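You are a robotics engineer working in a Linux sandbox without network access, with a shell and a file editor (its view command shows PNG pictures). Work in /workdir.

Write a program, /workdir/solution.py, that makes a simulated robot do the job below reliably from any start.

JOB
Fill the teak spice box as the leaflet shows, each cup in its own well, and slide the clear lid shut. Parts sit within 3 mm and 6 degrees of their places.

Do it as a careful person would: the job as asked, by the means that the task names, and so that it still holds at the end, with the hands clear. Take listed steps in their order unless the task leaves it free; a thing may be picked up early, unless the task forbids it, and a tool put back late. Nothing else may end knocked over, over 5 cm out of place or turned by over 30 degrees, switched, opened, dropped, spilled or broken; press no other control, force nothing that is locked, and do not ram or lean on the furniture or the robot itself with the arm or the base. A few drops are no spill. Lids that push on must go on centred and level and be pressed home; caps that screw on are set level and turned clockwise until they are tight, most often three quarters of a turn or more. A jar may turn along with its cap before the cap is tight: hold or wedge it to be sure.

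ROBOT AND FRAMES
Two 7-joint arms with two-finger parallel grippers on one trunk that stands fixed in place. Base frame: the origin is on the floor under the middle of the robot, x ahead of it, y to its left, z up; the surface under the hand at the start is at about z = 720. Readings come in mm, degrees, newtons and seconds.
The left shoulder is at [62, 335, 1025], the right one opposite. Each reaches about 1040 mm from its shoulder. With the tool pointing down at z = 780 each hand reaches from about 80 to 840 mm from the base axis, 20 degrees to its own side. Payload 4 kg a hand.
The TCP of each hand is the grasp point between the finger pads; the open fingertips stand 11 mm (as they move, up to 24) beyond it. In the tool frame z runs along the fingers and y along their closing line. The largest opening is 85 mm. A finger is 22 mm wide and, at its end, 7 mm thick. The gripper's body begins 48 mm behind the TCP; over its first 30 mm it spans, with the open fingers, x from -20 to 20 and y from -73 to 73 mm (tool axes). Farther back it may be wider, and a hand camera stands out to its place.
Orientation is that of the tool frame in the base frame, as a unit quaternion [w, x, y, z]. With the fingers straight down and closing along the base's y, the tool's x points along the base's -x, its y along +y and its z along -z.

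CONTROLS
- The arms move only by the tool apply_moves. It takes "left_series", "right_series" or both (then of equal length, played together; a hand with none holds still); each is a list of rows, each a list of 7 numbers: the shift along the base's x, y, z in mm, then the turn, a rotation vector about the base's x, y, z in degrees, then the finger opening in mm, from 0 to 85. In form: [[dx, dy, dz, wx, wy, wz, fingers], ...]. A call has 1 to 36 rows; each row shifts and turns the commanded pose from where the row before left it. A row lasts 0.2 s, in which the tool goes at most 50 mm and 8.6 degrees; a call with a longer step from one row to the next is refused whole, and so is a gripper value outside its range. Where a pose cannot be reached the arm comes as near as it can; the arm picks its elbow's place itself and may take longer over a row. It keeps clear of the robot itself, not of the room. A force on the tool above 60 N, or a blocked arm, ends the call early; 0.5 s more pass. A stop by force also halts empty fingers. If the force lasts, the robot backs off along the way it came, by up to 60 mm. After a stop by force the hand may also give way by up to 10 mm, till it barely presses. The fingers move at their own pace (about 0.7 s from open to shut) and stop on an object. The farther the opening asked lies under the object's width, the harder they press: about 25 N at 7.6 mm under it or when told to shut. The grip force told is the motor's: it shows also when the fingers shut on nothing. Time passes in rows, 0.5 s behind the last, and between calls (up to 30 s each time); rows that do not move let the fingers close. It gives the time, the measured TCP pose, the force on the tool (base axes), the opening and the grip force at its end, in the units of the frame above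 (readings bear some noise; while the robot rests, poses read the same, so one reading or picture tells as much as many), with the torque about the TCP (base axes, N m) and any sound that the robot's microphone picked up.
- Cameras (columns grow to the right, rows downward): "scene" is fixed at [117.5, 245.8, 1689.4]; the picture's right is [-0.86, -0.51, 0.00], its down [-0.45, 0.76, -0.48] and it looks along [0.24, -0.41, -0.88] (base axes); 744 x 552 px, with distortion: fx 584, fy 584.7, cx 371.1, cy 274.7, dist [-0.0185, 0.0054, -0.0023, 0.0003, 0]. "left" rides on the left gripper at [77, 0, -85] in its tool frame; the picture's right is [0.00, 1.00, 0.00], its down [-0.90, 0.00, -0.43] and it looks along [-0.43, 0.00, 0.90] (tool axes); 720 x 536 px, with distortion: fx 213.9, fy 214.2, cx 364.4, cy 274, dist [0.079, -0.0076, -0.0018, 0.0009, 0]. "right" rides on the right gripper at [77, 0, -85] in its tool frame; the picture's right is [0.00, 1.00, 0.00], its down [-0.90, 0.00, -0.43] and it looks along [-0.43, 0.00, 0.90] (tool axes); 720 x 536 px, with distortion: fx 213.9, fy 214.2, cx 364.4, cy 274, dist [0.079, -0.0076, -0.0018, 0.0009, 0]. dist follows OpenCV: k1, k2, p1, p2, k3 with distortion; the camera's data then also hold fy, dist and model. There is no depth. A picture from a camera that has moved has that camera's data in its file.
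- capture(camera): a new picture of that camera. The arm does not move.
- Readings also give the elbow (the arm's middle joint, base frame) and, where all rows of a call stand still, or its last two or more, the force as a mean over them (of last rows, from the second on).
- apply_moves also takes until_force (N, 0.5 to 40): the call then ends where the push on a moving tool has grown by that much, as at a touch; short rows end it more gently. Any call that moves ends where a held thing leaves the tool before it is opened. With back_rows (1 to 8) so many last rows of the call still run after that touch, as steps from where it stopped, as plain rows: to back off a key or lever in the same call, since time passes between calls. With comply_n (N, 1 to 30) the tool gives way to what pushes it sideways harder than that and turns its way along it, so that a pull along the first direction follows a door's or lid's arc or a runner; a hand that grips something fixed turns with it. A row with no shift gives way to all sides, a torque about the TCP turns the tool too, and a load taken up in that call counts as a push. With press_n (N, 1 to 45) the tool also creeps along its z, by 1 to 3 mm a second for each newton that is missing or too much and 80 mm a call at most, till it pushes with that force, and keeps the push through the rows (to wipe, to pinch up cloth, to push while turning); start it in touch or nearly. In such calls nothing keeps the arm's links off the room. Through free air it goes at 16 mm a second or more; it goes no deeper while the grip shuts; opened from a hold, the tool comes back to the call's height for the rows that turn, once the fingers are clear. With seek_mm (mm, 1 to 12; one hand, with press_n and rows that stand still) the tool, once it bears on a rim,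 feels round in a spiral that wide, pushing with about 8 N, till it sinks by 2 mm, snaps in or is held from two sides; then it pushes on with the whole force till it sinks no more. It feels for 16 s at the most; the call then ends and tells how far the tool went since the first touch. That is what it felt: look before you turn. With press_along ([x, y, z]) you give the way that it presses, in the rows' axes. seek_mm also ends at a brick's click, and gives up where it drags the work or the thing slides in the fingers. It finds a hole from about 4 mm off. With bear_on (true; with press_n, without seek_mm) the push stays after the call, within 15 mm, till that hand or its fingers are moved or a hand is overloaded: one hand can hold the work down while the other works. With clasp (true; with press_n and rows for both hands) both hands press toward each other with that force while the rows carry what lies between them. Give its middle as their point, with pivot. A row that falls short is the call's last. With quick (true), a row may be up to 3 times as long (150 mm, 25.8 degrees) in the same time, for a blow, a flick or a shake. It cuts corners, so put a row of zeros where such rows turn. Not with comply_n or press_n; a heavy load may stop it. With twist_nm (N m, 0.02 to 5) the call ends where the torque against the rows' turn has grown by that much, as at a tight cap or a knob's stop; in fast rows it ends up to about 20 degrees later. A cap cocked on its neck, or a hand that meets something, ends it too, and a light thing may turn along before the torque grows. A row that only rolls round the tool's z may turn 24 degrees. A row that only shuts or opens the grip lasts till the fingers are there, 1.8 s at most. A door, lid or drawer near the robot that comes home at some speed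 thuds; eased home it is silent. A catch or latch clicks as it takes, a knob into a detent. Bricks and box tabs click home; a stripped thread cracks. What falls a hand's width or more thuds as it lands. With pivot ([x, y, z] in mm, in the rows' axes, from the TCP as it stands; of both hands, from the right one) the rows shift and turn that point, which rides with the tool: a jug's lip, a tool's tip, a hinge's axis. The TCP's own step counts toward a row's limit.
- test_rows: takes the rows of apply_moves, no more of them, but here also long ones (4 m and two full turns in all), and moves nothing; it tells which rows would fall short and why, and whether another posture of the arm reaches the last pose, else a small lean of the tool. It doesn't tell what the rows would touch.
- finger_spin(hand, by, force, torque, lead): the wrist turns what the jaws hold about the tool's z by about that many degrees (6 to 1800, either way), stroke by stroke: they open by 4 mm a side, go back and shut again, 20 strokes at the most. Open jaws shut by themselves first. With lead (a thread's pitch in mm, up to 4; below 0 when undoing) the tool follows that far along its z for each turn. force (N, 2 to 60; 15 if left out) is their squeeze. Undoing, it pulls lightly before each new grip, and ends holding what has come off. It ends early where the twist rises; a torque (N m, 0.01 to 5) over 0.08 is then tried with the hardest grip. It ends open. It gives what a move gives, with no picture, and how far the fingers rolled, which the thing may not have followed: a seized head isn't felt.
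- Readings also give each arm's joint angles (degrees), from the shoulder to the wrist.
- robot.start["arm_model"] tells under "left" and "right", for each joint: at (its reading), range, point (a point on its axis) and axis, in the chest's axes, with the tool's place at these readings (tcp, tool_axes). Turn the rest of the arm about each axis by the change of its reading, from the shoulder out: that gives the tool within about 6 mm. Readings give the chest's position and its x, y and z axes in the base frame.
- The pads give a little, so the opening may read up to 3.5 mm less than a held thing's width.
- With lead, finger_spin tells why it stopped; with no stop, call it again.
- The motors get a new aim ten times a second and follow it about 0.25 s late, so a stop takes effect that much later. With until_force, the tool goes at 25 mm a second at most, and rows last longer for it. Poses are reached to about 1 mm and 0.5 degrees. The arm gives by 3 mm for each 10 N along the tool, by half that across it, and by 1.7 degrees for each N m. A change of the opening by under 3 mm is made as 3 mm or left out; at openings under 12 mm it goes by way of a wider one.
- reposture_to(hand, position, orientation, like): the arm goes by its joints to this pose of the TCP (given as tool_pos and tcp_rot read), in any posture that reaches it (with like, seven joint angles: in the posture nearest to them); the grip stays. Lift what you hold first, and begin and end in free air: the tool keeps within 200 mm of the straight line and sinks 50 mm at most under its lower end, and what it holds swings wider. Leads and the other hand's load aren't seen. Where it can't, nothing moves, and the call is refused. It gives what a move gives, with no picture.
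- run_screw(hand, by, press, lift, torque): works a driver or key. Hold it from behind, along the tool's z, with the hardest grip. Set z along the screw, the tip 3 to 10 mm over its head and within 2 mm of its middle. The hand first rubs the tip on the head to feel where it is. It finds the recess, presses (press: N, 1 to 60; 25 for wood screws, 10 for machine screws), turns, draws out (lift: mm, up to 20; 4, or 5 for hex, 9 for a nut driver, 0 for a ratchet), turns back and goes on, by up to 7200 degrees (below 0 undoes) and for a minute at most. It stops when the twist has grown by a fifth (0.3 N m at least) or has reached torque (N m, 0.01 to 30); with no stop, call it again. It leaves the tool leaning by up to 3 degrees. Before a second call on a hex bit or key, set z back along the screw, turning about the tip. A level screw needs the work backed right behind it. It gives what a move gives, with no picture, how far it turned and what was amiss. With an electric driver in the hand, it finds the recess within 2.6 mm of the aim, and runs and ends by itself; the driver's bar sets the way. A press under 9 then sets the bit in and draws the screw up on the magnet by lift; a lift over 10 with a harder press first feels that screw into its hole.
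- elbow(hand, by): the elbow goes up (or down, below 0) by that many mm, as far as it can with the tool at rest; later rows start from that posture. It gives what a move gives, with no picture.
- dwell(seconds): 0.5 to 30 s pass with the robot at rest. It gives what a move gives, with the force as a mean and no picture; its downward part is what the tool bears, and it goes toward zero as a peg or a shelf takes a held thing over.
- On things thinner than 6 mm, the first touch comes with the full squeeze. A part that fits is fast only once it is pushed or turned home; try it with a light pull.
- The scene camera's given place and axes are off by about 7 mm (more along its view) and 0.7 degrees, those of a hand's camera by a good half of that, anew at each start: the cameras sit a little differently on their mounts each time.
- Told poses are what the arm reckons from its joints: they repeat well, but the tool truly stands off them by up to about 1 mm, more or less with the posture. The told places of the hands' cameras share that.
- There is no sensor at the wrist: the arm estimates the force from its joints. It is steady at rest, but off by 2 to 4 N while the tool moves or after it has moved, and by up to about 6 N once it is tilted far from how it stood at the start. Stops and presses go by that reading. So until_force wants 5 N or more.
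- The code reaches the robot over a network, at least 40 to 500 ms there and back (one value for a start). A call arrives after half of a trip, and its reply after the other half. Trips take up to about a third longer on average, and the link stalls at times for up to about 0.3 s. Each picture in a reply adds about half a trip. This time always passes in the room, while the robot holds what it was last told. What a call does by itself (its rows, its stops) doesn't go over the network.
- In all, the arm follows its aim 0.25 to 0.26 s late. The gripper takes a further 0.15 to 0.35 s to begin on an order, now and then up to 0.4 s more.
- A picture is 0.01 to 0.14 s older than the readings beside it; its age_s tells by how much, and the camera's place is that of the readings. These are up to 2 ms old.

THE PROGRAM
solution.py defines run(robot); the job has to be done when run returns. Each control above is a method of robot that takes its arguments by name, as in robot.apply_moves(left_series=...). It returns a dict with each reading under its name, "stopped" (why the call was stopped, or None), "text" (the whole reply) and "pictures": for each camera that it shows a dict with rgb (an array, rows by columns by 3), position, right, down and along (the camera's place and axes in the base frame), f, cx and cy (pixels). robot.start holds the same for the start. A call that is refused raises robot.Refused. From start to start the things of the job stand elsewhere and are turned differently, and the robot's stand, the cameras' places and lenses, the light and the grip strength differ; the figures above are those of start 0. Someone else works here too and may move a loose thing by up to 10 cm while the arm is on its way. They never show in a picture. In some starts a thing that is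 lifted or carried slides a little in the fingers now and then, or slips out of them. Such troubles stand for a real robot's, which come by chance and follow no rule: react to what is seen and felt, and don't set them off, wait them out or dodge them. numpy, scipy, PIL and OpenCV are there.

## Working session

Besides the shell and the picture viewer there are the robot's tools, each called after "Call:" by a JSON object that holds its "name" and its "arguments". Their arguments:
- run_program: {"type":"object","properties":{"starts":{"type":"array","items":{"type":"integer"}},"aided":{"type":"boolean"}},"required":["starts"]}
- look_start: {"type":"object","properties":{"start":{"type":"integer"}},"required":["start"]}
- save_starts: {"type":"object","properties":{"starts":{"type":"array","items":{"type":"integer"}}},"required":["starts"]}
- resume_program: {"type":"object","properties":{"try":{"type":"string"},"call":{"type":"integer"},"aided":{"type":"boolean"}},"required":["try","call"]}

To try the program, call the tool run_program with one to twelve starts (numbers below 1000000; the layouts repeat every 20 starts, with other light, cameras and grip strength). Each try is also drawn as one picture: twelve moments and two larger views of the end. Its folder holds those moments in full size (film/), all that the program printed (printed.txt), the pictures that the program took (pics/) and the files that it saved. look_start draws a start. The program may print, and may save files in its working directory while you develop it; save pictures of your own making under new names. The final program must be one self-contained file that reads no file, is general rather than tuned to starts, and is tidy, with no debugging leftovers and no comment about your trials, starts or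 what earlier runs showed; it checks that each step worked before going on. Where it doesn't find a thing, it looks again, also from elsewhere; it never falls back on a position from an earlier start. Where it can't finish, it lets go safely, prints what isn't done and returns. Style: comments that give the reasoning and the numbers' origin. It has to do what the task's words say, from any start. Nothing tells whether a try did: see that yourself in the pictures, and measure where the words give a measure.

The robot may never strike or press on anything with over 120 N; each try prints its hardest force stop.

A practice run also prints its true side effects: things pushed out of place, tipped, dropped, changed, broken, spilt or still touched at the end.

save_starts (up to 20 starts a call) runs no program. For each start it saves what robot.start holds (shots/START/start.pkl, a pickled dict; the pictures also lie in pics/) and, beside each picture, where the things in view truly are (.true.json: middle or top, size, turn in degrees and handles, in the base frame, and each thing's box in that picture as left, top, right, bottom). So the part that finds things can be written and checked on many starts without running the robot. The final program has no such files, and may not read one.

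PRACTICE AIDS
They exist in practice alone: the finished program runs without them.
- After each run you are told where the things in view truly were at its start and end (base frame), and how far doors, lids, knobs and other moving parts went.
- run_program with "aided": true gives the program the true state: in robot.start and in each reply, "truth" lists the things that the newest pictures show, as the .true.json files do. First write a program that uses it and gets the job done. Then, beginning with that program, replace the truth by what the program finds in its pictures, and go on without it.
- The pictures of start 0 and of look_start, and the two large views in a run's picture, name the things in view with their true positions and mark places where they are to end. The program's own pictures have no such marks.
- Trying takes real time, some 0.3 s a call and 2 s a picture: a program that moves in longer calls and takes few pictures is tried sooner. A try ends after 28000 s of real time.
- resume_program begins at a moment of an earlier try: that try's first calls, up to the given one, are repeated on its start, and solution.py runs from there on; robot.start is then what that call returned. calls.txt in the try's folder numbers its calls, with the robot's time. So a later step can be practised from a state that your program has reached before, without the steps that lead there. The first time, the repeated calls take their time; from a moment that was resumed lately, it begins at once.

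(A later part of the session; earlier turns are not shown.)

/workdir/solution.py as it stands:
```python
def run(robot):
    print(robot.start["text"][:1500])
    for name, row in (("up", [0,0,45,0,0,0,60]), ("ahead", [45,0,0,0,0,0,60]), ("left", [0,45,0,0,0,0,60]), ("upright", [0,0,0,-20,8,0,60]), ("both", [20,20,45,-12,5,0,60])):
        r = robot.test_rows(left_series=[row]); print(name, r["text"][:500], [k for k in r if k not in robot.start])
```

```bash
cd /workdir/dev; wc -l p[0-9]_*.py; cat final.sh; cat p1_core.py; cat p4_hand.py
```

```text
  259 p1_core.py
  360 p2_vision.py
  404 p3_scene.py
  191 p4_hand.py
  191 p5_plan.py
  446 p6_job.py
 1851 total
#!/bin/bash
cd /workdir/dev; cat p[0-9]_*.py | grep -v 'LOG(' > ../solution.py; python3 -m py_compile ../solution.py && wc -l ../solution.py; grep -nE '.{101,}' ../solution.py
"""Fill the teak spice box as the leaflet shows and slide its clear lid shut.

The hand cameras find everything by fitting edge models to their pictures. Each cup is looked
at, picked up, measured again in the fingers and set into its well, in the leaflet's order.
Where the lid has no room to run in, the box is turned for it and turned back afterwards.

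Units are mm, degrees and newtons. A pose is a 4 x 4 matrix, in the base frame unless it is
said to be in another. The sizes of the things were measured in close-up pictures.
"""
import contextlib
import itertools
from collections import namedtuple
from operator import itemgetter

import cv2
import numpy as np
from numpy.linalg import inv, norm
from scipy.ndimage import maximum_filter
from scipy.optimize import least_squares, linear_sum_assignment
from scipy.spatial.transform import Rotation

# ---------------------------------------------------------------------------- the things

TABLE_Z = 720.0

# The board: origin in the middle of its top; the two sticks for the lid lie on its +x half.
BOARD_X, BOARD_Y, BOARD_Z = 410.0, 110.0, TABLE_Z + 8.6
STICKS_X = (191.0, 353.0)

# The leaflet, an A3 sheet on a stand: origin in the middle of its foot, +y toward its back.
LEAFLET_X, LEAFLET_HIGH, LEAFLET_LEAN = 210.0, 297.0, 27.0

# The box: origin in the middle of its underside, +x toward the end where the lid runs in.
BOX_X, BOX_Y, BOX_TOP, WALL = 141.0, 77.0, 60.0, 10.0
FLOOR_Z, TRAY_Z, WELL_R = 8.0, 20.0, 22.7
SHELF_Z = 48.0    # the lid slides at this height, between two fences 144 mm apart ...
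LIP_END = 111.0   # ... and from here on under two lips, 6 mm above the shelf.

# The leaflet shows the lid's end at the right. Its steps 2 to 5 fill the back row from left to
# right and then the front row; this is their order, with each well's place in the box.
WELLS = {"turmeric": (-96, 32), "mustard": (-32, 32), "chilli": (32, 32), "urad": (96, 32),
         "fennel": (-96, -32), "lentil": (-32, -32), "cumin": (32, -32), "coriander": (96, -32)}

# A cup: origin in the middle of its rim, +z out of its mouth.
CUP_R, CUP_HIGH = 22.0, 36.0

# Each spice against the white board, in logarithms: brightness, red over green, green over blue.
COLOURS = {"turmeric": (-0.22, 0.15, 0.59), "mustard": (-0.91, 0.05, -0.05),
           "chilli": (-0.60, 0.73, 0.05), "urad": (0.05, 0.00, 0.00),
           "fennel": (-0.32, -0.12, 0.39), "lentil": (-0.27, 0.36, 0.30),
           "cumin": (-0.62, 0.21, 0.15), "coriander": (-0.11, 0.07, 0.17)}
DULL = ("mustard", "urad", "cumin", "coriander")  # bare steel can pass for one of these
MIRRORED = (-0.33, 0.06, 0.06)  # what shows in the steel, against the same thing seen directly

# The lid: origin in the middle of its underside, x along its length. The knob is in its middle.
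LID_X, LID_Y, LID_THICK = 135.5, 71.0, 4.0
KNOB_X, KNOB_Y, KNOB_TOP = 9.0, 16.0, 24.0
# Its x in the box: before it goes in, with its front edge at the lips, and against the far wall.
LID_AHEAD, LID_AT_LIPS, LID_SHUT = LID_X + BOX_X + 10, LID_X + LIP_END, LID_X - BOX_X + WALL


class Setback(Exception):
    """A step did not work; the caller looks again and tries anew."""


# ---------------------------------------------------------------------------- poses

UP = np.array([0.0, 0.0, 1.0])


def shift(x=0.0, y=0.0, z=0.0):
    pose = np.eye(4)
    pose[:3, 3] = x, y, z
    return pose


def turn(x=0.0, y=0.0, z=0.0):
    """The pose that turns by this rotation vector."""
    pose = np.eye(4)
    pose[:3, :3] = cv2.Rodrigues(np.radians([x, y, z]))[0]
    return pose


POINTING_DOWN = turn(y=180)
# A cup in another posture, in the frame of one that stands on the same spot.
UPSIDE_DOWN = shift(z=-CUP_HIGH) @ turn(y=180)
ON_ITS_SIDE = shift(-CUP_HIGH / 2, 0, CUP_R - CUP_HIGH) @ turn(y=-90)


def place(pose, points):
    return np.asarray(points, float) @ pose[:3, :3].T + pose[:3, 3]


def middle_of(cup):
    return place(cup, (0, 0, -CUP_HIGH / 2))


def nudged(pose, by):
    """The pose shifted by by[:3] and turned by by[3:], both in its own axes."""
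    return pose @ shift(*by[:3]) @ turn(*by[3:])


def tipped(pose, by):
    """The pose turned on its spot by a rotation vector in the outer frame's axes."""
    return shift(*pose[:3, 3]) @ turn(*by) @ shift(*-pose[:3, 3]) @ pose


def turn_between(a, b):
    return Rotation.from_matrix(b[:3, :3] @ a[:3, :3].T).as_rotvec(degrees=True)


def apart(a, b):
    return norm(a[:3, 3] - b[:3, 3])


def angle(u, v):
    return np.degrees(np.arctan2(norm(np.cross(u, v)), np.dot(u, v)))


def wrapped(degrees, period=360.0):
    return (degrees + period / 2) % period - period / 2


def heading(vector):
    return np.degrees(np.arctan2(vector[1], vector[0]))


def yaw_of(pose):
    return heading(pose[:3, 0])


def lean_to(axis):
    """The shortest rotation vector that takes the vertical to this axis."""
    about = np.radians(heading(axis) + 90)
    return angle(UP, axis) * np.array([np.cos(about), np.sin(about), 0.0])


def tool_pose(position, yaw, pitch=0.0):
    """Fingers down, the camera looking toward yaw, the fingers swung that way by pitch."""
    return shift(*position) @ turn(z=yaw) @ turn(y=-pitch) @ POINTING_DOWN


# ---------------------------------------------------------------------------- the gripper's shape

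def fingertip(opening):
    """How far the tips stand beyond the TCP: they swing on 57 mm links, from 11 mm when open."""
    return np.sqrt(57.15 ** 2 - (opening / 2 - 4.9) ** 2) - 32.2


def prism(outline, half_x):
    """Points about 6 mm apart round a (y, z) outline, at both faces and halfway between."""
    corners = np.array(outline, float)
    rim = np.vstack([np.linspace(a, b, int(norm(b - a) / 6) + 1, endpoint=False)
                     for a, b in zip(corners, np.roll(corners, -1, 0))])
    return np.vstack([np.insert(rim, 0, x, axis=1) for x in (-half_x, 0, half_x)])


def gripper_parts(opening):
    """The convex parts of the gripper, each as points in the tool frame."""
    y, z = opening / 2, fingertip(opening)
    finger = [  # the pad, its back, the knuckle, the outer link and the inner one
        prism([(y, z), (y + 7, z), (y + 7, z - 38), (y, z - 38)], 11),
        prism([(y + 7, z - 6), (y + 14, z - 7), (y + 14, z - 42), (y + 7, z - 42)], 7.5),
        prism([(y + 2, z - 39), (y + 15, z - 39), (y + 33, z - 46), (y + 30, z - 56),
               (y + 2, z - 52)], 13.5),
        prism([(y + 34, z - 48), (73, -92), (56, -92), (y + 20, z - 52)], 13.5),
        prism([(y + 1, z - 42), (y + 8, z - 38), (y + 15, z - 46), (20, -82), (5, -76)], 19.5)]
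    palm = prism([(-20, -46), (20, -46), (38, -70), (38, -140), (-38, -140), (-38, -70)], 20)
    return finger + [part * [1, -1, 1] for part in finger] + [palm]


# ---------------------------------------------------------------------------- pictures

class View:
    """A picture from a hand's camera, with where the camera and the tool stood."""

    def __init__(self, picture, hand):
        self.hand, self.tool, self.opening = hand, hand.pose, hand.opening
        self.rgb = picture["rgb"]
        self.focal = np.array([picture["f"], picture.get("fy", picture["f"])])
        self.middle = np.array([picture["cx"], picture["cy"]])
        self.dist = np.array(picture.get("dist", np.zeros(5)), float)
        self.told = shift(*picture["position"])
        axes = np.column_stack([picture[name] for name in ("right", "down", "along")])
        self.told[:3, :3] = Rotation.from_matrix(axes).as_matrix()
        # In the logarithm an edge is as strong in shade as in light; the 25 keeps the grain
        # of the darkest parts from counting as edges.
        self.tone = cv2.GaussianBlur(np.log(self.rgb.astype(np.float32) + 25), (0, 0), 0.7)
        self.remount()

    def remount(self):
        """Take over the hand's camera calibration and mask what the gripper hides."""
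        self.camera = nudged(self.told, self.hand.mount_error)
        hidden = np.zeros(self.rgb.shape[:2], np.uint8)
        for part in gripper_parts(self.opening):
            pixels = self.project(place(self.tool, part)).astype(np.int32)
            cv2.fillConvexPoly(hidden, cv2.convexHull(pixels), 1)
        hidden[[0, -1]] = hidden[:, [0, -1]] = 1
        self.clear = 1 - cv2.dilate(hidden, np.ones((7, 7), np.uint8))
        self.blurred_edges = {}

    def edges(self, blur):
        """Cos and sin of twice each edge's normal; the stronger the edge, the nearer 1 in size."""
        if blur not in self.blurred_edges:
            if blur:
                field = cv2.GaussianBlur(self.edges(0), (0, 0), blur) * blur ** 0.5
            else:
                field = edge_directions(self.tone, 0.05) * self.clear[..., None]
            self.blurred_edges[blur] = field
        return self.blurred_edges[blur]

    @property
    def eye(self):
        return self.camera[:3, 3]

    def project(self, points, camera=None):
        local = place(inv(self.camera if camera is None else camera), points)
        depth = np.maximum(local[..., 2], 1.0)
        x, y = local[..., 0] / depth, local[..., 1] / depth
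        k1, k2, p1, p2, k3 = self.dist
        r2 = np.minimum(x * x + y * y, 6.0)  # past the picture's corners the polynomial folds back
        gain = 1 + r2 * (k1 + r2 * (k2 + r2 * k3))
        bent = np.stack([x * gain + 2 * p1 * x * y + p2 * (r2 + 2 * x * x),
                         y * gain + 2 * p2 * x * y + p1 * (r2 + 2 * y * y)], -1)
        return np.clip(bent * self.focal + self.middle, -3000, 3000)

    def across(self, points, tangents):
        """The pixels of these edge points and the edges' normals in the picture."""
        pixels = self.project(points)
        along = self.project(points + 0.5 * tangents) - pixels
        along /= norm(along, axis=-1, keepdims=True) + 1e-9
        return pixels, along[..., ::-1] * [1, -1]

    def shows(self, pixels):
        return sample(self.clear, pixels, cv2.INTER_NEAREST) > 0

    def tone_at(self, points):
        """The median tone of a patch; None unless all of it is in sight."""
        pixels = self.project(points)
        return np.median(sample(self.tone, pixels), axis=0) if self.shows(pixels).all() else None


def edge_directions(tone, half):
    """Cos and sin of twice the gradient's direction, weighted 0.5 where its size is half."""
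    gx, gy = (cv2.Scharr(tone, -1, *order, scale=1 / 32) for order in ((1, 0), (0, 1)))
    xx, yy, xy = (np.einsum("ijk,ijk->ij", a, b) for a, b in ((gx, gx), (gy, gy), (gx, gy)))
    size = np.sqrt(xx + yy) + 1e-6
    return np.dstack([xx - yy, 2 * xy]) / (size * (size + half))[..., None]


def sample(image, pixels, how=cv2.INTER_LINEAR):
    """The image's values at an array of pixels of any shape."""
    flat = pixels.reshape(-1, 2).astype(np.float32)
    rows = np.resize(flat, (len(flat) // 1024 + 1, 1024, 2))  # remap wants a map of modest sides
    values = cv2.remap(image, rows, None, how, borderMode=cv2.BORDER_REPLICATE)
    channels = image.shape[2:]
    return values.reshape(-1, *channels)[:len(flat)].reshape(pixels.shape[:-1] + channels)


# ---------------------------------------------------------------------------- the hands

SHUT, WIDE_OPEN = 0.0, 85.0
# mm a row (0.2 s): empty, with a load, and next to things
BRISK, LADEN, GENTLE = 45.0, 25.0, 5.0
TOUCH = 6.0  # N; the force reading wanders by up to 4 N while the tool moves
FIRM = 20.0  # N; over twice what it takes to slide the box
NEARLY = 3.5  # mm; so far short of a grasp, the pads still cover enough of a cup

# Where a hand waits while the other works. The left one stays inside its shoulder, as a wall
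# stands close by on that side; both are far enough out to keep the upper arm off the vertical.
PARKING_Z = 1000.0
PARKING = {"left": (520, 280, PARKING_Z), "right": (420, -580, PARKING_Z)}
CLEAR_Z = BOARD_Z + 140  # from here up, the fingers pass over the box with a cup lying on it


class Hand:
    """One arm: its readings, the pose it was last told to take, and its camera."""

    def __init__(self, robot, side, readings):
        self.robot, self.side, self.readings = robot, side, readings
        arm = robot.start["arm_model"][side]
        joints = np.array(arm["point"])
        self.shoulder = joints[1] + robot.start["chest position"]
        self.wrist_back = norm(joints[5] - arm["tcp"])
        self.upper_arm, self.forearm = norm(joints[3] - joints[1]), norm(joints[5] - joints[3])
        self.stops = np.array(arm["range"])[:, 1]
        self.roll_sense = -np.sign(np.dot(arm["axis"][6], arm["tool_axes"][2]))
        self.aim, self.grip = self.pose, WIDE_OPEN
        self.mount_error = np.zeros(6)
        self.failures = []  # poses that it did not get to, or where a grasp went wrong
        other = "left" if side == "right" else "right"
        self.other_parked = drum(shift(*PARKING[other]), 130, -30, 500)

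    @property
    def pose(self):
        w, x, y, z = self.readings[self.side + "_tcp_rot"]
        pose = shift(*self.readings[self.side + "_tool_pos"])
        pose[:3, :3] = Rotation.from_quat([x, y, z, w]).as_matrix()
        return pose

    @property
    def opening(self):
        return self.readings[self.side + "_opening"]

    @property
    def force(self):
        return np.array(self.readings[self.side + "_ft_force"])

    @property
    def joints(self):
        return np.array(self.readings[self.side + "_joint angles"])

    def look(self):
        return View(self.robot.capture(camera=self.side)["pictures"][self.side], self)

    def wrist(self, pose):
        """From the shoulder to the wrist."""
        return pose[:3, 3] - self.wrist_back * pose[:3, 2] - self.shoulder

    def winding(self, pose):
        """The tool's yaw from the arm's own direction; the last joint's stops are at 0 and 360."""
        upright = turn(*-lean_to(-pose[:3, 2])) @ pose @ POINTING_DOWN
        return (yaw_of(upright) - heading(self.wrist(pose))) % 360

    def wound(self, position, winding, pitch=0.0):
        return tool_pose(position, heading(np.asarray(position) - self.shoulder) + winding, pitch)

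    def reaches(self, pose):
        """Whether the arm takes this pose with its elbow up and every joint clear of its stops."""
        wrist, upper, fore = self.wrist(pose), self.upper_arm, self.forearm
        # Nearer than this the hand would crowd its own arm; 20 mm short of the stretched arm
        # leaves the elbow bent by 27 degrees.
        nearest = min(norm(wrist[:2]), norm(pose[:2, 3] - self.shoulder[:2]))
        if nearest < 200 or not 290 < norm(wrist) < upper + fore - 20:
            return False
        cosine = (fore ** 2 + wrist @ wrist - upper ** 2) / (2 * fore * norm(wrist))
        forearm = turn(z=heading(wrist)) @ turn(y=angle(UP, wrist) + np.degrees(np.arccos(cosine)))
        tool = inv(forearm) @ pose
        fifth, sixth, seventh = heading(tool[:3, 2]), angle(UP, tool[:3, 2]), heading(tool[2])
        # A wrist that is bent the other way has turned over, and does not come back from that.
        return (abs(fifth) < 75 and sixth < self.stops[5] - 5
                and abs(seventh) < self.stops[6] - 20 and 30 <= self.winding(pose) <= 330)

    def misgivings(self, pose):
        """A cost for being at or under a pose that has failed, so that the next plan differs."""
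        return sum(2 + 6 * np.exp(-(norm(turn_between(pose, old)) / 25) ** 2)
                   for old in self.failures if norm((pose - old)[:2, 3]) < 20)

    def course(self, start, goal, step):
        """Poses from start to goal, one for each row, never across the last joint's stops."""
        def state(pose, winding):
            lean = lean_to(-pose[:3, 2])
            return np.array([*pose[:3, 3], *lean[:2], heading(self.wrist(pose)) + winding])

        first, last = self.winding(start), self.winding(goal)
        if not 29 < first < 331:
            # Close to the stops only the joint's reading tells on which side of them it is.
            joint = 180 + self.roll_sense * self.joints[6]
            first = joint + wrapped(first - joint)
        if abs(first + wrapped(last - first) - 180) < 205:  # the elbow makes up for a little
            last = first + wrapped(last - first)
        a, b = state(start, first), state(goal, last)
        rows = int(max(norm(b[:3] - a[:3]) / step, norm(b[3:] - a[3:]) / 7.0)) + 1
        return [shift(*s[:3]) @ turn(*s[3:5]) @ turn(z=s[5]) @ POINTING_DOWN
                for s in np.linspace(a, b, rows + 1)[1:]]

    def route(self, goals, step):
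        """A row at rest after each goal lets the arm, which lags by a row, catch up there."""
        legs = zip([self.aim, *goals], goals)
        return [pose for start, goal in legs for pose in self.course(start, goal, step) + [goal]
                if not np.allclose(start, goal)]

    def play(self, poses, **options):
        """Run through the poses; gives the reason if the robot stopped short."""
        for first in range(0, len(poses), 36):
            aims = [self.aim, *poses[first:first + 36]]
            rows = [[*map(float, (*(b - a)[:3, 3], *turn_between(a, b), self.grip))]
                    for a, b in zip(aims, aims[1:])]
            try:
                reply = self.robot.apply_moves(**{self.side + "_series": rows}, **options)
            except self.robot.Refused as refusal:
                raise Setback(f"a move was refused: {refusal}") from refusal
            self.readings.update(reply)
            if reply["stopped"]:
                self.aim = self.pose  # after a stop, rows count from about where the tool got to
                return reply["stopped"]
            self.aim = aims[-1]
        return None

    def move(self, *goals, step=BRISK):
        """Go through free air; anything but arriving is a setback."""
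        def is_off(mm):
            return apart(self.pose, goals[-1]) > mm or norm(turn_between(self.pose, goals[-1])) > mm

        stopped = self.play(self.route(goals, step))
        if not stopped and is_off(1.2) and not is_off(15):
            # The arm's own scatter is smaller: a stop or a press has shifted what rows count from.
            LOG('resync', self.pose[:3, 3] - goals[-1][:3, 3], turn_between(goals[-1], self.pose))
            self.aim = self.pose
            stopped = self.play(self.route(goals[-1:], step))
        if stopped:
            raise Setback(f"the {self.side} hand did not arrive: {stopped}")
        if is_off(4):
            self.aim = self.pose
            self.failures.append(goals[-1])
            raise Setback(f"the {self.side} hand fell short")

    def rise_to(self, z):
        if self.aim[2, 3] < z - 1:
            self.move(shift(z=z - self.aim[2, 3]) @ self.aim, step=LADEN)

    def feel(self, *goals, step=GENTLE, force=TOUCH):
        """Go slowly and stop at a touch; tells whether there was one."""
        return self.play(self.route(goals, step), until_force=force) is not None

    def approach(self, goal, force=TOUCH):
        """Feel the way to the goal; gives how far short of it a touch has stopped the tool.
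        The reading's wander alone passes for a touch now and then, but hardly twice running."""
        touched = self.feel(goal, force=force)
        if touched and apart(self.pose, goal) > NEARLY:
            LOG('second feel', apart(self.pose, goal), self.force)
            touched = self.feel(goal, force=force)
        return apart(self.pose, goal) if touched else 0.0

        self.grip = opening
        self.play([self.aim])

    def raise_elbow(self):
        """Left to itself the elbow swings out a little with each move, toward joint stops and
        walls. The third joint tells by how much. A refusal only means that it can go no higher."""
        if abs(self.joints[2]) > 30:
            with contextlib.suppress(self.robot.Refused):
                self.readings.update(self.robot.elbow(hand=self.side, by=200))

    def unwind(self):
        """Ease an arm off its joint stops: elbow up, and the tool up, upright and rolled back."""
        if (abs(self.joints) < self.stops - 4).all():
            return
        for _ in range(5):  # in parts, so that the elbow can follow
            self.raise_elbow()
            start = self.aim = self.pose
            lean, roll = lean_to(-start[:3, 2]), self.roll_sense * self.joints[6]
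            rise = np.clip(PARKING_Z - start[2, 3], 0, 45) * UP
            self.play([shift(*share * rise) @ tipped(start, -0.4 * share * lean)
                       @ turn(z=0.2 * share * roll) for share in np.arange(1, 9) / 8])
            LOG('unwind', self.joints, self.pose[:3, 3], angle(UP, -self.pose[:3, 2]))
        self.aim = self.pose
```

```bash
cd /workdir/dev; cat p5_plan.py
```

```text
# ---------------------------------------------------------------------------- planning

# Openings: round a cup, round one in a tight place, off one in its well, round the knob.
ROUND_CUP, CLOSE_ROUND_CUP, OFF_CUP, ROUND_KNOB = 58.0, 52.0, 49.0, 44.0
LOOK_HEIGHT = 105.0  # over a grasp, for the first of the two looks at a thing
PAD_MIDDLE = 13.0    # beyond the TCP: the middle of the part of the pads that holds a thing

# pick: the cup's frame; hold: the tool's pose in it; spin: how the cup is turned at its goal.
Carry = namedtuple("Carry", "cost hand opening pick hold spin")
BY_COST = itemgetter(0)

# Pitch, roll and shift of the hand on a cup. The square ones hold it well enough for a well.
SQUARE_GRASPS = [(pitch, 0, 0) for pitch in (0, -10, 10, -20, 20)]
ALL_GRASPS = [*itertools.product((0, -15, 15, -30, 30), (0, -9, 9, -18, 18), (0, -5, 5)),
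              *((sense * pitch, 0, 0) for pitch in (45, 60, 75, 135) for sense in (-1, 1)),
              *itertools.product((-90, 90), (0, 90), (0, -5, 5))]  # rolled by 90: by its ends


def cup_hold(pitch, roll, aside):
    """The tool's pose in a cup's frame. The pads cover the top 18 mm, so that they end 6 mm
    over the tray when the cup is in its well; a leaning hand turns about their middle.
    Pitched, it takes the cup lower down; rolled, higher up, where it is not yet so wide."""
    depth = 9 + abs(pitch) / 10 - 7 * abs(np.sin(np.radians(2 * roll)))
    pads = shift(aside, 0, -depth) @ turn(x=roll) @ turn(y=-pitch) @ POINTING_DOWN
    return pads @ shift(z=-PAD_MIDDLE)


def backed_off(tool, far):
    """The tool drawn away as steeply as the fingers can go without pushing what is between."""
    closing = tool[:3, 1]
    way = UP - closing[2] * closing
    return shift(*far * way / norm(way)) @ tool


def stances(hand, cup, hold, opening, solids, least=0.5):
    """The ways round a cup that the hand can stand in, each as a cost and the cup's frame."""
    points = hand_points(opening)
    for spin in range(0, 360, 15):
        frame = cup @ turn(z=spin)
        tool = frame @ hold
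        steep = angle(UP, -tool[:3, 2]) < 62 and abs(angle(UP, tool[:3, 1]) - 90) < 32
        if steep and hand.reaches(tool) and hand.reaches(shift(z=LOOK_HEIGHT) @ tool):
            way_in = [backed_off(tool, far) for far in (0, 15, 35)]
            room = gap(swept(points, way_in), [*solids, hand.other_parked], 8)
            if room > least:
                strain = abs(hand.winding(tool) - 180) / 150
                yield 12 / (room - least + 0.5) + strain + hand.misgivings(tool), frame


def plan_carry(hands, cup, goal, grasps, solids, least=0.5):
    """The cheapest way for one hand to take the cup to the goal; None if there is none."""
    def price(option):  # a lean, a change of hands and a narrow opening each need a good reason
        grasp, hand, opening = option
        return np.abs(grasp).sum() / 5 + hands.index(hand) + (ROUND_CUP - opening) / 2

    best, openings = None, (ROUND_CUP, CLOSE_ROUND_CUP, OFF_CUP - 1)
    for option in sorted(itertools.product(grasps, hands, openings), key=price):
        if best and best.cost < price(option) + 4:  # no two stances cost less than that
            break
        grasp, hand, opening = option
        hold, roll = cup_hold(*grasp), abs(grasp[1])
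        opening += CUP_HIGH - 2 * CUP_R if roll == 90 else roll / 6
        picks = list(stances(hand, cup, hold, opening, solids, least))
        puts = list(stances(hand, goal, hold, OFF_CUP, solids)) if picks else []
        for (pick_cost, pick), (put_cost, put) in itertools.product(picks, puts):
            swing = abs(hand.winding(put @ hold) - hand.winding(pick @ hold))
            cost = price(option) + pick_cost + put_cost + swing / 150
            if best is None or cost < best.cost:
                best = Carry(cost, hand, opening, pick, hold, inv(goal) @ put)
    return best


def plan_relay(scene, hands, name):
    """A carry to a free spot that helps with a cup which can't go to its well directly.

    One carry turns a cup by a quarter at most, and in a tight place not at all; it is then laid
    so that a second carry can stand it up. If no hand gets at the cup, a neighbour goes instead,
    and at the last a finger may rub on what is beside it. Gives the name of the cup to be moved,
    the carry and its goal.
    """
    distances = {other: apart(cup, scene.cups[name]) for other, cup in scene.cups.items()}
    nearby = sorted((other for other in distances if distances[other] < 90), key=distances.get)
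    for least, other in itertools.product((0.5, -1.3), nearby):
        cup, solids = scene.cups[other], scene.solids(other)
        spots = free_spots(scene, hands, other)[:20:5]
        tries = [(cup, spot, spot) for spot in spots if cup[2, 2] > -0.7]
        tries += [(cup, spot @ turn(z=yaw) @ ON_ITS_SIDE, spot)
                  for spot in spots for yaw in (135, -135, 90, -90, 180) if cup[2, 2] < 0.7]
        tries += [(cup @ UPSIDE_DOWN, spot, spot) for spot in spots if cup[2, 2] < -0.7]
        for start, goal, spot in tries:
            carry = plan_carry(hands, start, goal, ALL_GRASPS, solids, least)
            if carry and (goal is spot or plan_carry(hands, goal, spot, ALL_GRASPS, solids)):
                return other, carry, goal
    raise Setback(f"no hand can get at the {name}")


def free_spots(scene, hands, name):
    """Level places where both hands could get at the cup, the near and roomy ones first."""
    solids, spots = scene.solids(name, "ground"), []
    for x, y in itertools.product(range(290, 600, 20), range(-500, 300, 20)):
        spot = shift(x, y, scene.ground((x, y, 0)) + CUP_HIGH)
        if (abs(scene.off_board(spot[:3, 3])) > CUP_R + 15
                and all(hand.reaches(hand.wound(spot[:3, 3] + 130 * UP, 180)) for hand in hands)):
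            room = gap(place(spot, CUP_POINTS), solids, 70)
            if room > 15:
                spots.append((apart(spot, scene.cups[name]) - 5 * room, spot))
    return [spot for _, spot in sorted(spots, key=BY_COST)]


def lid_hold(side, pitch=0):
    """The tool's pose in the lid's frame. The fingers close along the lid, so that they push it
    squarely and the camera sees all of it; their tips end 3 mm over it."""
    return tool_pose((0, 0, KNOB_TOP - 5), 90 * side, pitch) @ shift(z=-PAD_MIDDLE)


def lid_holds(scene, hand, box, margin=10, pitches=(0,)):
    """The holds with which the hand can run the lid into a box that stands so."""
    run = [box @ shift(x, 0, SHELF_Z) for x in np.linspace(LID_SHUT, LID_AHEAD + margin, 6)]
    solids = scene.solids("ground", "sticks", "box", "lid", *WELLS)
    holds = []
    for hold in itertools.starmap(lid_hold, itertools.product((-1, 1), pitches)):
        tools = [lid @ hold for lid in run]
        points = np.vstack([swept(LID_POINTS, run), swept(hand_points(ROUND_KNOB), tools)])
        unbroken = np.ptp([hand.winding(tool) for tool in tools]) < 120
        if unbroken and all(map(hand.reaches, tools)) and gap(points, solids) > margin:
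            holds.append(hold)
    return holds


def plan_lid_grasp(scene, hand):
    """The lid's frame and a hold with the wrist wound much as it will be at the box.

    The hand pitches only where it has to, as at a lid that lies close to its shoulder.
    """
    if scene.lid_travel() is None:
        holds, x = lid_holds(scene, hand, scene.box, pitches=(0, -12, 12, -24, 24)), LID_AHEAD
    else:
        holds, x = [lid_hold(side) for side in (-1, 1)], LID_SHUT
    goal, solids, options = scene.box @ shift(x, 0, SHELF_Z), scene.solids("lid"), []
    for hold, end in itertools.product(holds, (0, 180)):  # the lid goes in either way round
        lid = scene.lid @ turn(z=end)
        tool = lid @ hold
        if hand.reaches(tool) and gap(place(tool, hand_points(ROUND_KNOB)), solids) > 1:
            first, last = hand.winding(tool), hand.winding(goal @ hold)
            cost = abs(last - first) / 30 + abs(last - 180) / 90 + angle(UP, -hold[:3, 2]) / 4
            options.append((cost + hand.misgivings(tool), lid, hold))
    if not options:
        raise Setback("the hand cannot get at the lid")
    return min(options, key=BY_COST)[1:]


def spanner(hand, box, goal, tips_z):
    """Tool poses that take the box to the goal, with the open fingers as a spanner.

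    They straddle a long wall at 27 degrees, clear by 4 mm, and meet it after a
    turn of 6; the arm gives by 2 more. They then push sideways, which does not pry them apart.
    """
    by = wrapped(yaw_of(goal) - yaw_of(box))
    boxes = [shift(*share * (goal - box)[:2, 3]) @ box @ turn(z=share * by)
             for share in np.linspace(0, 1, int(abs(by) / 3) + 2)]
    options = []
    for wall, flip in itertools.product((-1, 1), (0, 180)):
        def astride(slant):
            along = -12 * wall * np.sign(by)  # takes the inner finger away from the lid's knob
            middle = (along, wall * (BOX_Y - WALL / 2), tips_z + fingertip(WIDE_OPEN))
            return tool_pose(middle, 90 + flip - np.sign(by) * slant)

        tools = [*(box @ astride(slant) for slant in (27, 24, 21)),
                 *(pose @ astride(19) for pose in boxes),
                 *(boxes[-1] @ astride(slant) for slant in (22, 25))]
        windings = np.array([hand.winding(tool) for tool in tools])
        if all(map(hand.reaches, tools)):
            options.append((abs(windings - 180).max(), tools))
    return boxes, min(options, key=BY_COST)[1] if options else None


def plan_room(scene, hand):
    """The least turn of the box that gives the lid a free run."""
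    solids, options = scene.solids("ground", "box", *WELLS), []
    for by, aside in itertools.product(range(-120, 121, 10), (0, 20, 40, -20)):
        goal = shift(y=aside) @ scene.box @ turn(z=by)
        if by and lid_holds(scene, hand, goal, 35):  # enough for a turn that ends 4 degrees off
            boxes, tools = spanner(hand, scene.box, goal, SHELF_Z)
            if tools:
                crowding = max(8 - gap(swept(BOX_POINTS, boxes[1:]), solids), 0)
                options.append((abs(by) + abs(aside) + 20 * crowding, goal))
    if not options:
        raise Setback("there is no room to run the lid in")
    return min(options, key=BY_COST)[1]
```

```bash
cd /workdir/dev; cat p6_job.py
```

```text
# ---------------------------------------------------------------------------- the job

class Job:
    def __init__(self, robot):
        readings = dict(robot.start)
        self.left, self.right = Hand(robot, "left", readings), Hand(robot, "right", readings)
        self.hand = self.right  # the one at work
        self.load = None        # the name of what it holds ...
        self.hold = None        # ... and the tool's pose in that thing's frame
        self.scene = Scene()
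        self.surveys = 0
        self.box_home = None    # where the box stood before it was turned for the lid

    # ------------------------------------------------------------------------ getting about

    @property
    def hands(self):
        return [self.hand, self.left if self.hand is self.right else self.right]

    def park(self, hand):
        if apart(hand.aim, shift(*PARKING[hand.side])) > 10:
            hand.rise_to(CLEAR_Z)
            hand.move(hand.wound(PARKING[hand.side], np.clip(hand.winding(hand.aim), 60, 300)))
            hand.raise_elbow()

    def call_on(self, hand):
        self.hand = hand
        self.park(self.hands[1])

    def travel(self, goal):
        """Up, across and down, no higher than it takes to pass everything by 12 mm.
        Where no height gives that much, as beside the robot's columns, any free way will do."""
        hand, solids = self.hand, self.scene.solids(self.load)
        points = hand_points(max(hand.opening, hand.grip))
        if self.load:
            shape = LID_POINTS if self.load == "lid" else CUP_POINTS
            points = np.vstack([points, place(inv(self.hold), shape)])
        heights = min(hand.aim[2, 3], goal[2, 3]) + np.array([*range(0, 100, 10), 130, 170, 220])
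        for z, room in [*((z, 12) for z in heights), *((z, 0) for z in heights[-3:])]:
            start, end = (shift(z=max(z - pose[2, 3], 0)) @ pose for pose in (hand.aim, goal))
            way = hand.course(start, end, 20)
            if all(gap(place(pose, points), solids, room + 1) > room for pose in way):
                return hand.move(start, end, goal, step=LADEN if self.load else BRISK)
        raise Setback(f"the {hand.side} hand has no free way")

    def holds(self, name):
        """The pads give by up to 3.5 mm, and a thing held aslant is up to 7 mm wider."""
        least, most = (2 * KNOB_X, 2 * KNOB_X) if name == "lid" else (CUP_HIGH, 2 * CUP_R)
        return least - 4.5 < self.hand.opening < most + 7

    def let_go(self, opening):
        self.load = None
        self.hand.set_grip(opening)
        self.hand.move(backed_off(self.hand.aim, 45), step=2 * GENTLE)

    # ------------------------------------------------------------------------ looking

    def look_round(self):
        """Pictures that show each part of the table at least twice, each time from other places."""
        ahead, aside, turned = [(0, 0, 0), (20, -60, 50), (-20, -30, -35)][self.surveys % 3]
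        self.surveys += 1
        tours = {self.left: [(420, 20, 930, 160), (450, 120, 950, 70), (420, 220, 980, 160),
                             (480, 280, 1000, 250)],
                 self.right: [(450, 10, 950, 250), (420, -130, 950, 150), (480, -230, 930, 80),
                              (430, -340, 950, 180), (450, -450, 960, 260), (430, -540, 980, 140)]}
        views = []
        for hand, tour in tours.items():
            self.call_on(hand)
            hand.rise_to(CLEAR_Z)
            hand.grip = WIDE_OPEN
            for x, y, z, winding in tour:
                hand.raise_elbow()
                hand.move(hand.wound((x + ahead, y + aside, z), winding + turned, -10))
                views.append(hand.look())
        return views

    def survey(self):
        """Find everything anew. The first time, the empty box also calibrates the cameras."""
        scene, views = self.scene, self.look_round()
        first = scene.leaflet is None
        own = {hand: [view for view in views if view.hand is hand] for hand in self.hands if first}
        for hand in own:
            calibrate(hand, own[hand])
        scene.find_box(views)
        for hand in own:
            calibrate(hand, own[hand], scene.box)
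            LOG('mount', hand.side, hand.mount_error)
        scene.refit_box(views)
        scene.find_board(views)
        scene.find_leaflet(views)
        scene.find_lid(views)
        if scene.lid_travel() is None or scene.waiting():  # else the lid is on, and tints them
            scene.find_cups(views)

    def look_over(self, position):
        """Two pictures from 160 mm over a place, from different sides."""
        self.call_on(self.right)
        hand, views = self.hand, []
        hand.grip = WIDE_OPEN
        first = np.clip(hand.winding(hand.aim), 60, 300)
        for winding in (first, first + 70 * np.sign(180.5 - first)):
            self.travel(hand.wound((*position[:2], BOARD_Z + 170), winding, -10))
            views.append(hand.look())
        hand.raise_elbow()
        return views

    def measure_hold(self, view, foot_shows=True):
        """Things slide in the fingers: see how this one sits now, and give its pose."""
        if not self.holds(self.load):
            raise Setback(f"the {self.load} has slipped out of the fingers")
        thing = view.tool @ inv(self.hold)
        if self.load == "lid":
            thing = self.scene.refit_lid([view], thing, (0.3, 2, 3, 4, 0.3, 0.3))
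        else:
            thing = fit_held_cup(view, thing, foot_shows)
            LOG('in hand', (self.hold @ inv(view.tool) @ thing)[:3, 3], turn_between(shift(), self.hold @ inv(view.tool) @ thing)[1], support([view], held_cup_edges, thing))
        self.hold = inv(thing) @ view.tool
        return thing

    # ------------------------------------------------------------------------ the cups

    def pick_cup(self, name, carry):
        """Look at the cup twice on the way down, since it may be moved at any time."""
        hand, cup, views = carry.hand, carry.pick, []
        self.call_on(hand)
        hand.grip = carry.opening
        self.travel(shift(z=LOOK_HEIGHT) @ cup @ carry.hold)
        hand.raise_elbow()
        tips = place(cup @ carry.hold, hand_points(carry.opening))[:, 2].min()
        clear = place(cup, CUP_POINTS)[:, 2].max() - tips
        for doubt, over in (5, 17), (2, 4):
            views.append(hand.look())
            cup = self.scene.refit_cup(views, cup, doubt)
            LOG('cup refit', score_of(views[-1:], cup_edges, cup), (cup - carry.pick)[:3, 3], angle(UP, cup[:3, 2]))
            if score_of(views[-1:], cup_edges, cup) < SEEN - 0.07:
                raise Setback("the cup is not where it was")
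            hand.move(backed_off(cup @ carry.hold, clear + over), step=LADEN)
        # In the box the fingers may rub on a wall; it gives way to them at 6 to 9 N.
        # Beside a lying cup a fingertip may meet the table just short of the grasp.
        grasp = cup @ carry.hold
        short = hand.approach(grasp, 2 * TOUCH if self.scene.over_box(cup) else TOUCH)
        if short > NEARLY:
            hand.failures.append(grasp)
            raise Setback("a finger met something on its way down")
        if short:
            hand.move(backed_off(grasp, short + 1), step=GENTLE)
        hand.set_grip(SHUT)
        if not self.holds(name):
            hand.failures.append(grasp)
            raise Setback("the fingers did not close on the cup")
        self.load, self.hold, self.scene.cups[name] = name, inv(cup) @ hand.aim, cup
        hand.move(backed_off(hand.aim, 15), step=GENTLE)

    def put_in_well(self, spin):
        """A cup enters only within 0.7 mm, so cup and box are measured in the same picture."""
        hand, scene, name = self.hand, self.scene, self.load
        depth = TRAY_Z - FLOOR_Z

        def over_well(height):
            return shift(z=height) @ scene.well(name) @ spin @ self.hold

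        self.travel(over_well(BOX_TOP - FLOOR_Z + 5))
        state = "hovering"
        for _ in range(12):
            view = hand.look()
            cup = self.measure_hold(view, state == "hovering")
            scene.refit_box([view], cup)
            height = (cup - scene.well(name))[2, 3]
            LOG('well', state, height, place(inv(scene.well(name) @ spin) @ cup, (0, 0, -36))[:2], angle(UP, cup[:3, 2]), hand.force)
            if state != "hovering" and scene.in_well(name, cup):
                break
            if state == "hovering":
                if not hand.feel(over_well(height), over_well(depth + 4)):
                    hand.feel(over_well(-2), step=GENTLE / 2)
                state = "touching"
            elif state == "touching" and height < depth + 3:
                # On the tray it has to feel for the well; in the well it only rubs.
                how = {"seek_mm": 4} if height > depth - 3 else {"comply_n": 3}
                hand.play([hand.aim] * 6, press_n=8, **how)
                hand.aim, state = hand.pose, "pressed"
            else:
                hand.move(shift(z=max(depth + 8 - height, 8)) @ hand.aim, step=GENTLE)
                state = "hovering"
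        else:
            raise Setback("the cup does not go into its well")
        self.let_go(OFF_CUP)
        if not scene.shows_filled([hand.look()], name):
            raise Setback("the cup has not stayed in its well")
        scene.filled.append(name)
        del scene.cups[name]

    def put_down(self, pose):
        """Set the load down there, by feel, since it may have slid in the fingers."""
        self.travel(shift(z=25) @ pose @ self.hold)
        self.hand.approach(shift(z=-5) @ pose @ self.hold)
        self.let_go(ROUND_KNOB if self.load == "lid" else ROUND_CUP)

    def advance_cup(self, name):
        """Take the cup to its well, or else make a move after which that can be done."""
        scene = self.scene
        if name not in scene.cups:
            raise Setback(f"the {name} is not to be seen")
        over_well = [drum(scene.well(name), CUP_R + 2, -CUP_HIGH, 60)]
        for other, cup in scene.cups.items():
            if other != name and gap(place(cup, CUP_POINTS), over_well) < 0:
                return self.relay(other)
        carry = plan_carry(self.hands, scene.cups[name], scene.well(name), SQUARE_GRASPS,
                           scene.solids(name))
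        if not carry:
            return self.relay(name)
        LOG('plan', name, carry.hand.side, carry.cost, carry.opening, angle(UP, -carry.hold[:3, 2]), yaw_of(carry.spin))
        self.pick_cup(name, carry)
        return self.put_in_well(carry.spin)

    def relay(self, name):
        scene = self.scene
        name, carry, goal = plan_relay(scene, self.hands, name)
        LOG('relay', name, carry.hand.side, carry.cost, carry.opening, lean_to(-carry.hold[:3, 2]), carry.hold[:3, 3], goal[:3, 3], goal[:3, 2])
        was_upside_down = scene.cups[name][2, 2] < -0.7
        self.pick_cup(name, carry)
        scene.laid = None  # a cup that slips on the way may land either way round
        self.put_down(goal @ carry.spin)
        if was_upside_down:
            scene.laid = goal

    # ------------------------------------------------------------------------ the box and the lid

    def inspect_box(self, with_cups):
        """Measure the box from above, and the lid in its groove or else check the cups."""
        scene = self.scene
        lid_is_in = scene.lid_travel() is not None
        views = self.look_over(((scene.box + scene.lid) / 2 if lid_is_in else scene.box)[:3, 3])
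        try:
            scene.refit_box(views)
        except Setback:
            scene.find_box(views)
            scene.refit_box(views)
        if lid_is_in:
            scene.lid = scene.lid_in_groove(views)
        elif with_cups:
            seated = [scene.well(name) for name in WELLS if scene.shows_filled(views, name)]
            found = scene.name_cups(views, seated)
            for name in WELLS:
                if name not in found or not scene.in_well(name, found[name]):
                    raise Setback(f"the {name} does not show in its well")

    def turn_box(self, goal, tips_z):
        hand = self.hand
        tools = spanner(hand, self.scene.box, goal, tips_z)[1]
        if not tools:
            raise Setback("the hand cannot reach to turn the box")
        hand.grip = WIDE_OPEN
        self.travel(shift(z=30) @ tools[0])
        self.scene.refit_box([hand.look()])
        if hand.approach(tools[0]) or hand.play(tools[1:], until_force=FIRM):
            raise Setback("the box does not turn freely")
        self.let_go(WIDE_OPEN)
        if self.scene.lid_travel() is not None:
            self.scene.lid = goal @ inv(self.scene.box) @ self.scene.lid
        self.scene.box = goal

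    def pick_lid(self, lid, hold):
        """Take the lid by its knob. A loose one is looked at twice on the way down."""
        hand, scene = self.hand, self.scene
        in_groove = scene.lid_travel() is not None
        hand.grip = ROUND_KNOB
        self.travel(shift(z=LOOK_HEIGHT) @ lid @ hold)
        hand.raise_elbow()
        for far in (45, 22):  # the fingertips are then 30 and 7 mm over the knob
            if not in_groove:
                lid = scene.lid = scene.refit_lid([hand.look()], lid)
            hand.move(lid @ shift(z=far) @ hold, step=LADEN)
        if hand.approach(lid @ hold):
            raise Setback("a finger met something on its way down")
        hand.set_grip(SHUT)
        if not self.holds("lid"):
            raise Setback("the fingers did not close on the knob")
        self.load, self.hold = "lid", hold

    def lid_at(self, x, height):
        """The tool's pose for the held lid to be at this x of the box, so high over the shelf."""
        return self.scene.box @ shift(x, 0, SHELF_Z + height) @ self.hold

    def held_lid(self):
        """Where the held lid is, in the box's frame."""
        return (inv(self.scene.box) @ self.hand.pose @ inv(self.hold))[:3, 3]

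    def measure_lid(self):
        view = self.hand.look()
        self.measure_hold(view)
        self.scene.refit_box([view])

    def enter_lid(self):
        """Bring the lid's front edge between the fences, lay it on the shelf and push it under
        the lips. That leaves a millimetre of play, so the lid is measured before each step."""
        hand = self.hand
        hand.move(shift(z=15) @ hand.aim, step=GENTLE)
        self.travel(self.lid_at(LID_AHEAD, 25))
        self.measure_lid()
        hand.move(self.lid_at(LID_AHEAD, 4), step=GENTLE)
        for _ in range(3):  # a rounded corner that brushes a fence stops the move, but slips in
            self.measure_hold(hand.look())  # from so low and far, the box shows too flat to measure
            if not hand.feel(*(self.lid_at(x, 4) for x in (self.held_lid()[0], LID_AT_LIPS + 8))):
                break
        else:
            raise Setback("the lid does not pass between the fences")
        for _ in range(3):
            self.measure_lid()
            hand.feel(self.lid_at(LID_AT_LIPS + 8, -1), self.lid_at(LID_AT_LIPS - 15, -1),
                      force=TOUCH + 2)
            LOG('enter', self.held_lid(), hand.force)
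            if self.held_lid()[0] < LID_AT_LIPS - 8:
                return
            hand.play(hand.route([self.lid_at(LID_AT_LIPS + 8, z) for z in (-1, 4)], GENTLE))
        raise Setback("the lid does not go under the lips")

    def slide_lid(self):
        """Push the lid along its groove, in the middle of its play, till it meets the far wall.

        The box slides about as easily as a touch is felt, so it is watched on the way.
        """
        hand = self.hand
        for force in np.linspace(TOUCH + 2, 2 * TOUCH, 10):
            self.scene.refit_box([hand.look()], least=0.35)  # glare on the lid hides some of it
            x = self.held_lid()[0]
            LOG('slide', self.held_lid(), hand.force)
            if not self.holds("lid"):
                raise Setback("the lid has slipped out of the fingers")
            if x < LID_SHUT + 14:
                break
            hand.feel(self.lid_at(max(x - 120, LID_SHUT + 8), 0.6), force=float(force))
        else:
            raise Setback("the lid sticks in its groove")
        hand.feel(self.lid_at(LID_SHUT - 3, 0.6), step=1.5)
        LOG('slid', self.held_lid(), hand.force)
        self.let_go(ROUND_KNOB)
        self.scene.lid = self.scene.box @ shift(LID_SHUT, 0, SHELF_Z)

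    def advance_lid(self):
        """Take the next step toward a shut box that stands as it did; tells if none was left."""
        scene = self.scene
        if scene.lid is None:
            raise Setback("the lid is not to be seen")
        in_groove = scene.lid_travel() is not None
        if not in_groove and not lid_holds(scene, self.right, scene.box):
            goal = plan_room(scene, self.right)
            LOG('room', (goal - scene.box)[:3, 3], yaw_of(inv(scene.box) @ goal))
            if self.box_home is None:
                self.box_home = scene.box
            self.turn_box(goal, SHELF_Z)  # the fingertips are then 4 mm over the cups ...
        elif not scene.is_shut():
            self.pick_lid(*plan_lid_grasp(scene, self.right))
            if not in_groove:
                self.enter_lid()
            self.slide_lid()
        elif self.box_is_turned():
            LOG('back', (self.box_home - scene.box)[:3, 3], yaw_of(inv(scene.box) @ self.box_home))
            self.turn_box(self.box_home, SHELF_Z + LID_THICK + 2)  # ... and 2 mm over the lid
        else:
            return True
        return False

    # ------------------------------------------------------------------------ all of it

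    def put_back(self):
        """Take the load back to where it came from, but leave a lid that its groove bears."""
        hand, scene = self.hand, self.scene
        if self.load != "lid":
            return self.put_down(scene.cups[self.load])
        x, y, z = self.held_lid()
        if abs(y) < 5 and abs(z - SHELF_Z) < 7:  # it is in line with the groove
            if x < LID_AT_LIPS - 12:
                return None
            hand.feel(shift(*(LID_AHEAD - x) * scene.box[:3, 0]) @ hand.aim, force=FIRM)
        return self.put_down(scene.lid)

    def free_hand(self):
        """After a setback: put down what the hand holds, open it and come up."""
        hand = self.hand
        hand.set_grip(hand.grip)  # fingers that have lost their load now close
        if self.load != "lid":
            hand.unwind()
        if self.load and self.holds(self.load):
            try:
                self.put_back()
            except Setback:
                if self.load and self.holds(self.load):  # then straight down, till it rests
                    hand.approach(shift(z=TABLE_Z - hand.aim[2, 3]) @ hand.aim)
        if hand.aim[2, 3] < CLEAR_Z:
            self.let_go(min(max(hand.grip, hand.opening + 5), WIDE_OPEN))
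        self.load = None

    def box_is_turned(self):
        """Whether it is off its first heading by more than the few degrees that a turn misses."""
        return self.box_home is not None and abs(yaw_of(inv(self.scene.box) @ self.box_home)) > 12

    def left_undone(self):
        undone = [f"the {name} is not in its well" for name in self.scene.waiting()]
        if not self.scene.is_shut():
            undone.append("the lid is not shut")
        if self.box_is_turned():
            undone.append("the box is not turned back")
        return undone or ["the result could not be checked"]

    def go_on(self):
        """Follow the leaflet's steps as far as the last survey serves; tells if all are done."""
        scene, names = self.scene, self.scene.waiting()
        for name in names:
            self.advance_cup(name)
            if name not in scene.filled:
                return False
        for step in range(8):  # turn, shut, turn back and check, each perhaps twice
            self.inspect_box(with_cups=bool(names or step))  # else the survey has just seen them
            if self.advance_lid():
                return True
        return False

    def work(self):
        """After any setback, and after a cup was set down outside its well, look at everything
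        again. A fallen cup takes up to four such rounds; more than 24 mean that nothing helps."""
        for _ in range(24):
            try:
                if self.surveys:
                    self.free_hand()
                self.survey()
                if self.go_on():
                    return True
            except Setback as setback:
                LOG('SETBACK', setback)
                print(f"Setback: {setback}. Looking again.")
        return False


def run(robot):
    job = Job(robot)
    done = job.work()
    try:
        if not done:
            job.free_hand()
        job.park(job.hand)
    except Setback as setback:
        print(f"The hand could not be cleared away: {setback}.")
    if done:
        print("All eight cups are in their wells and the lid is shut.")
    else:
        print(f"Not done: {'; '.join(job.left_undone())}.")
```

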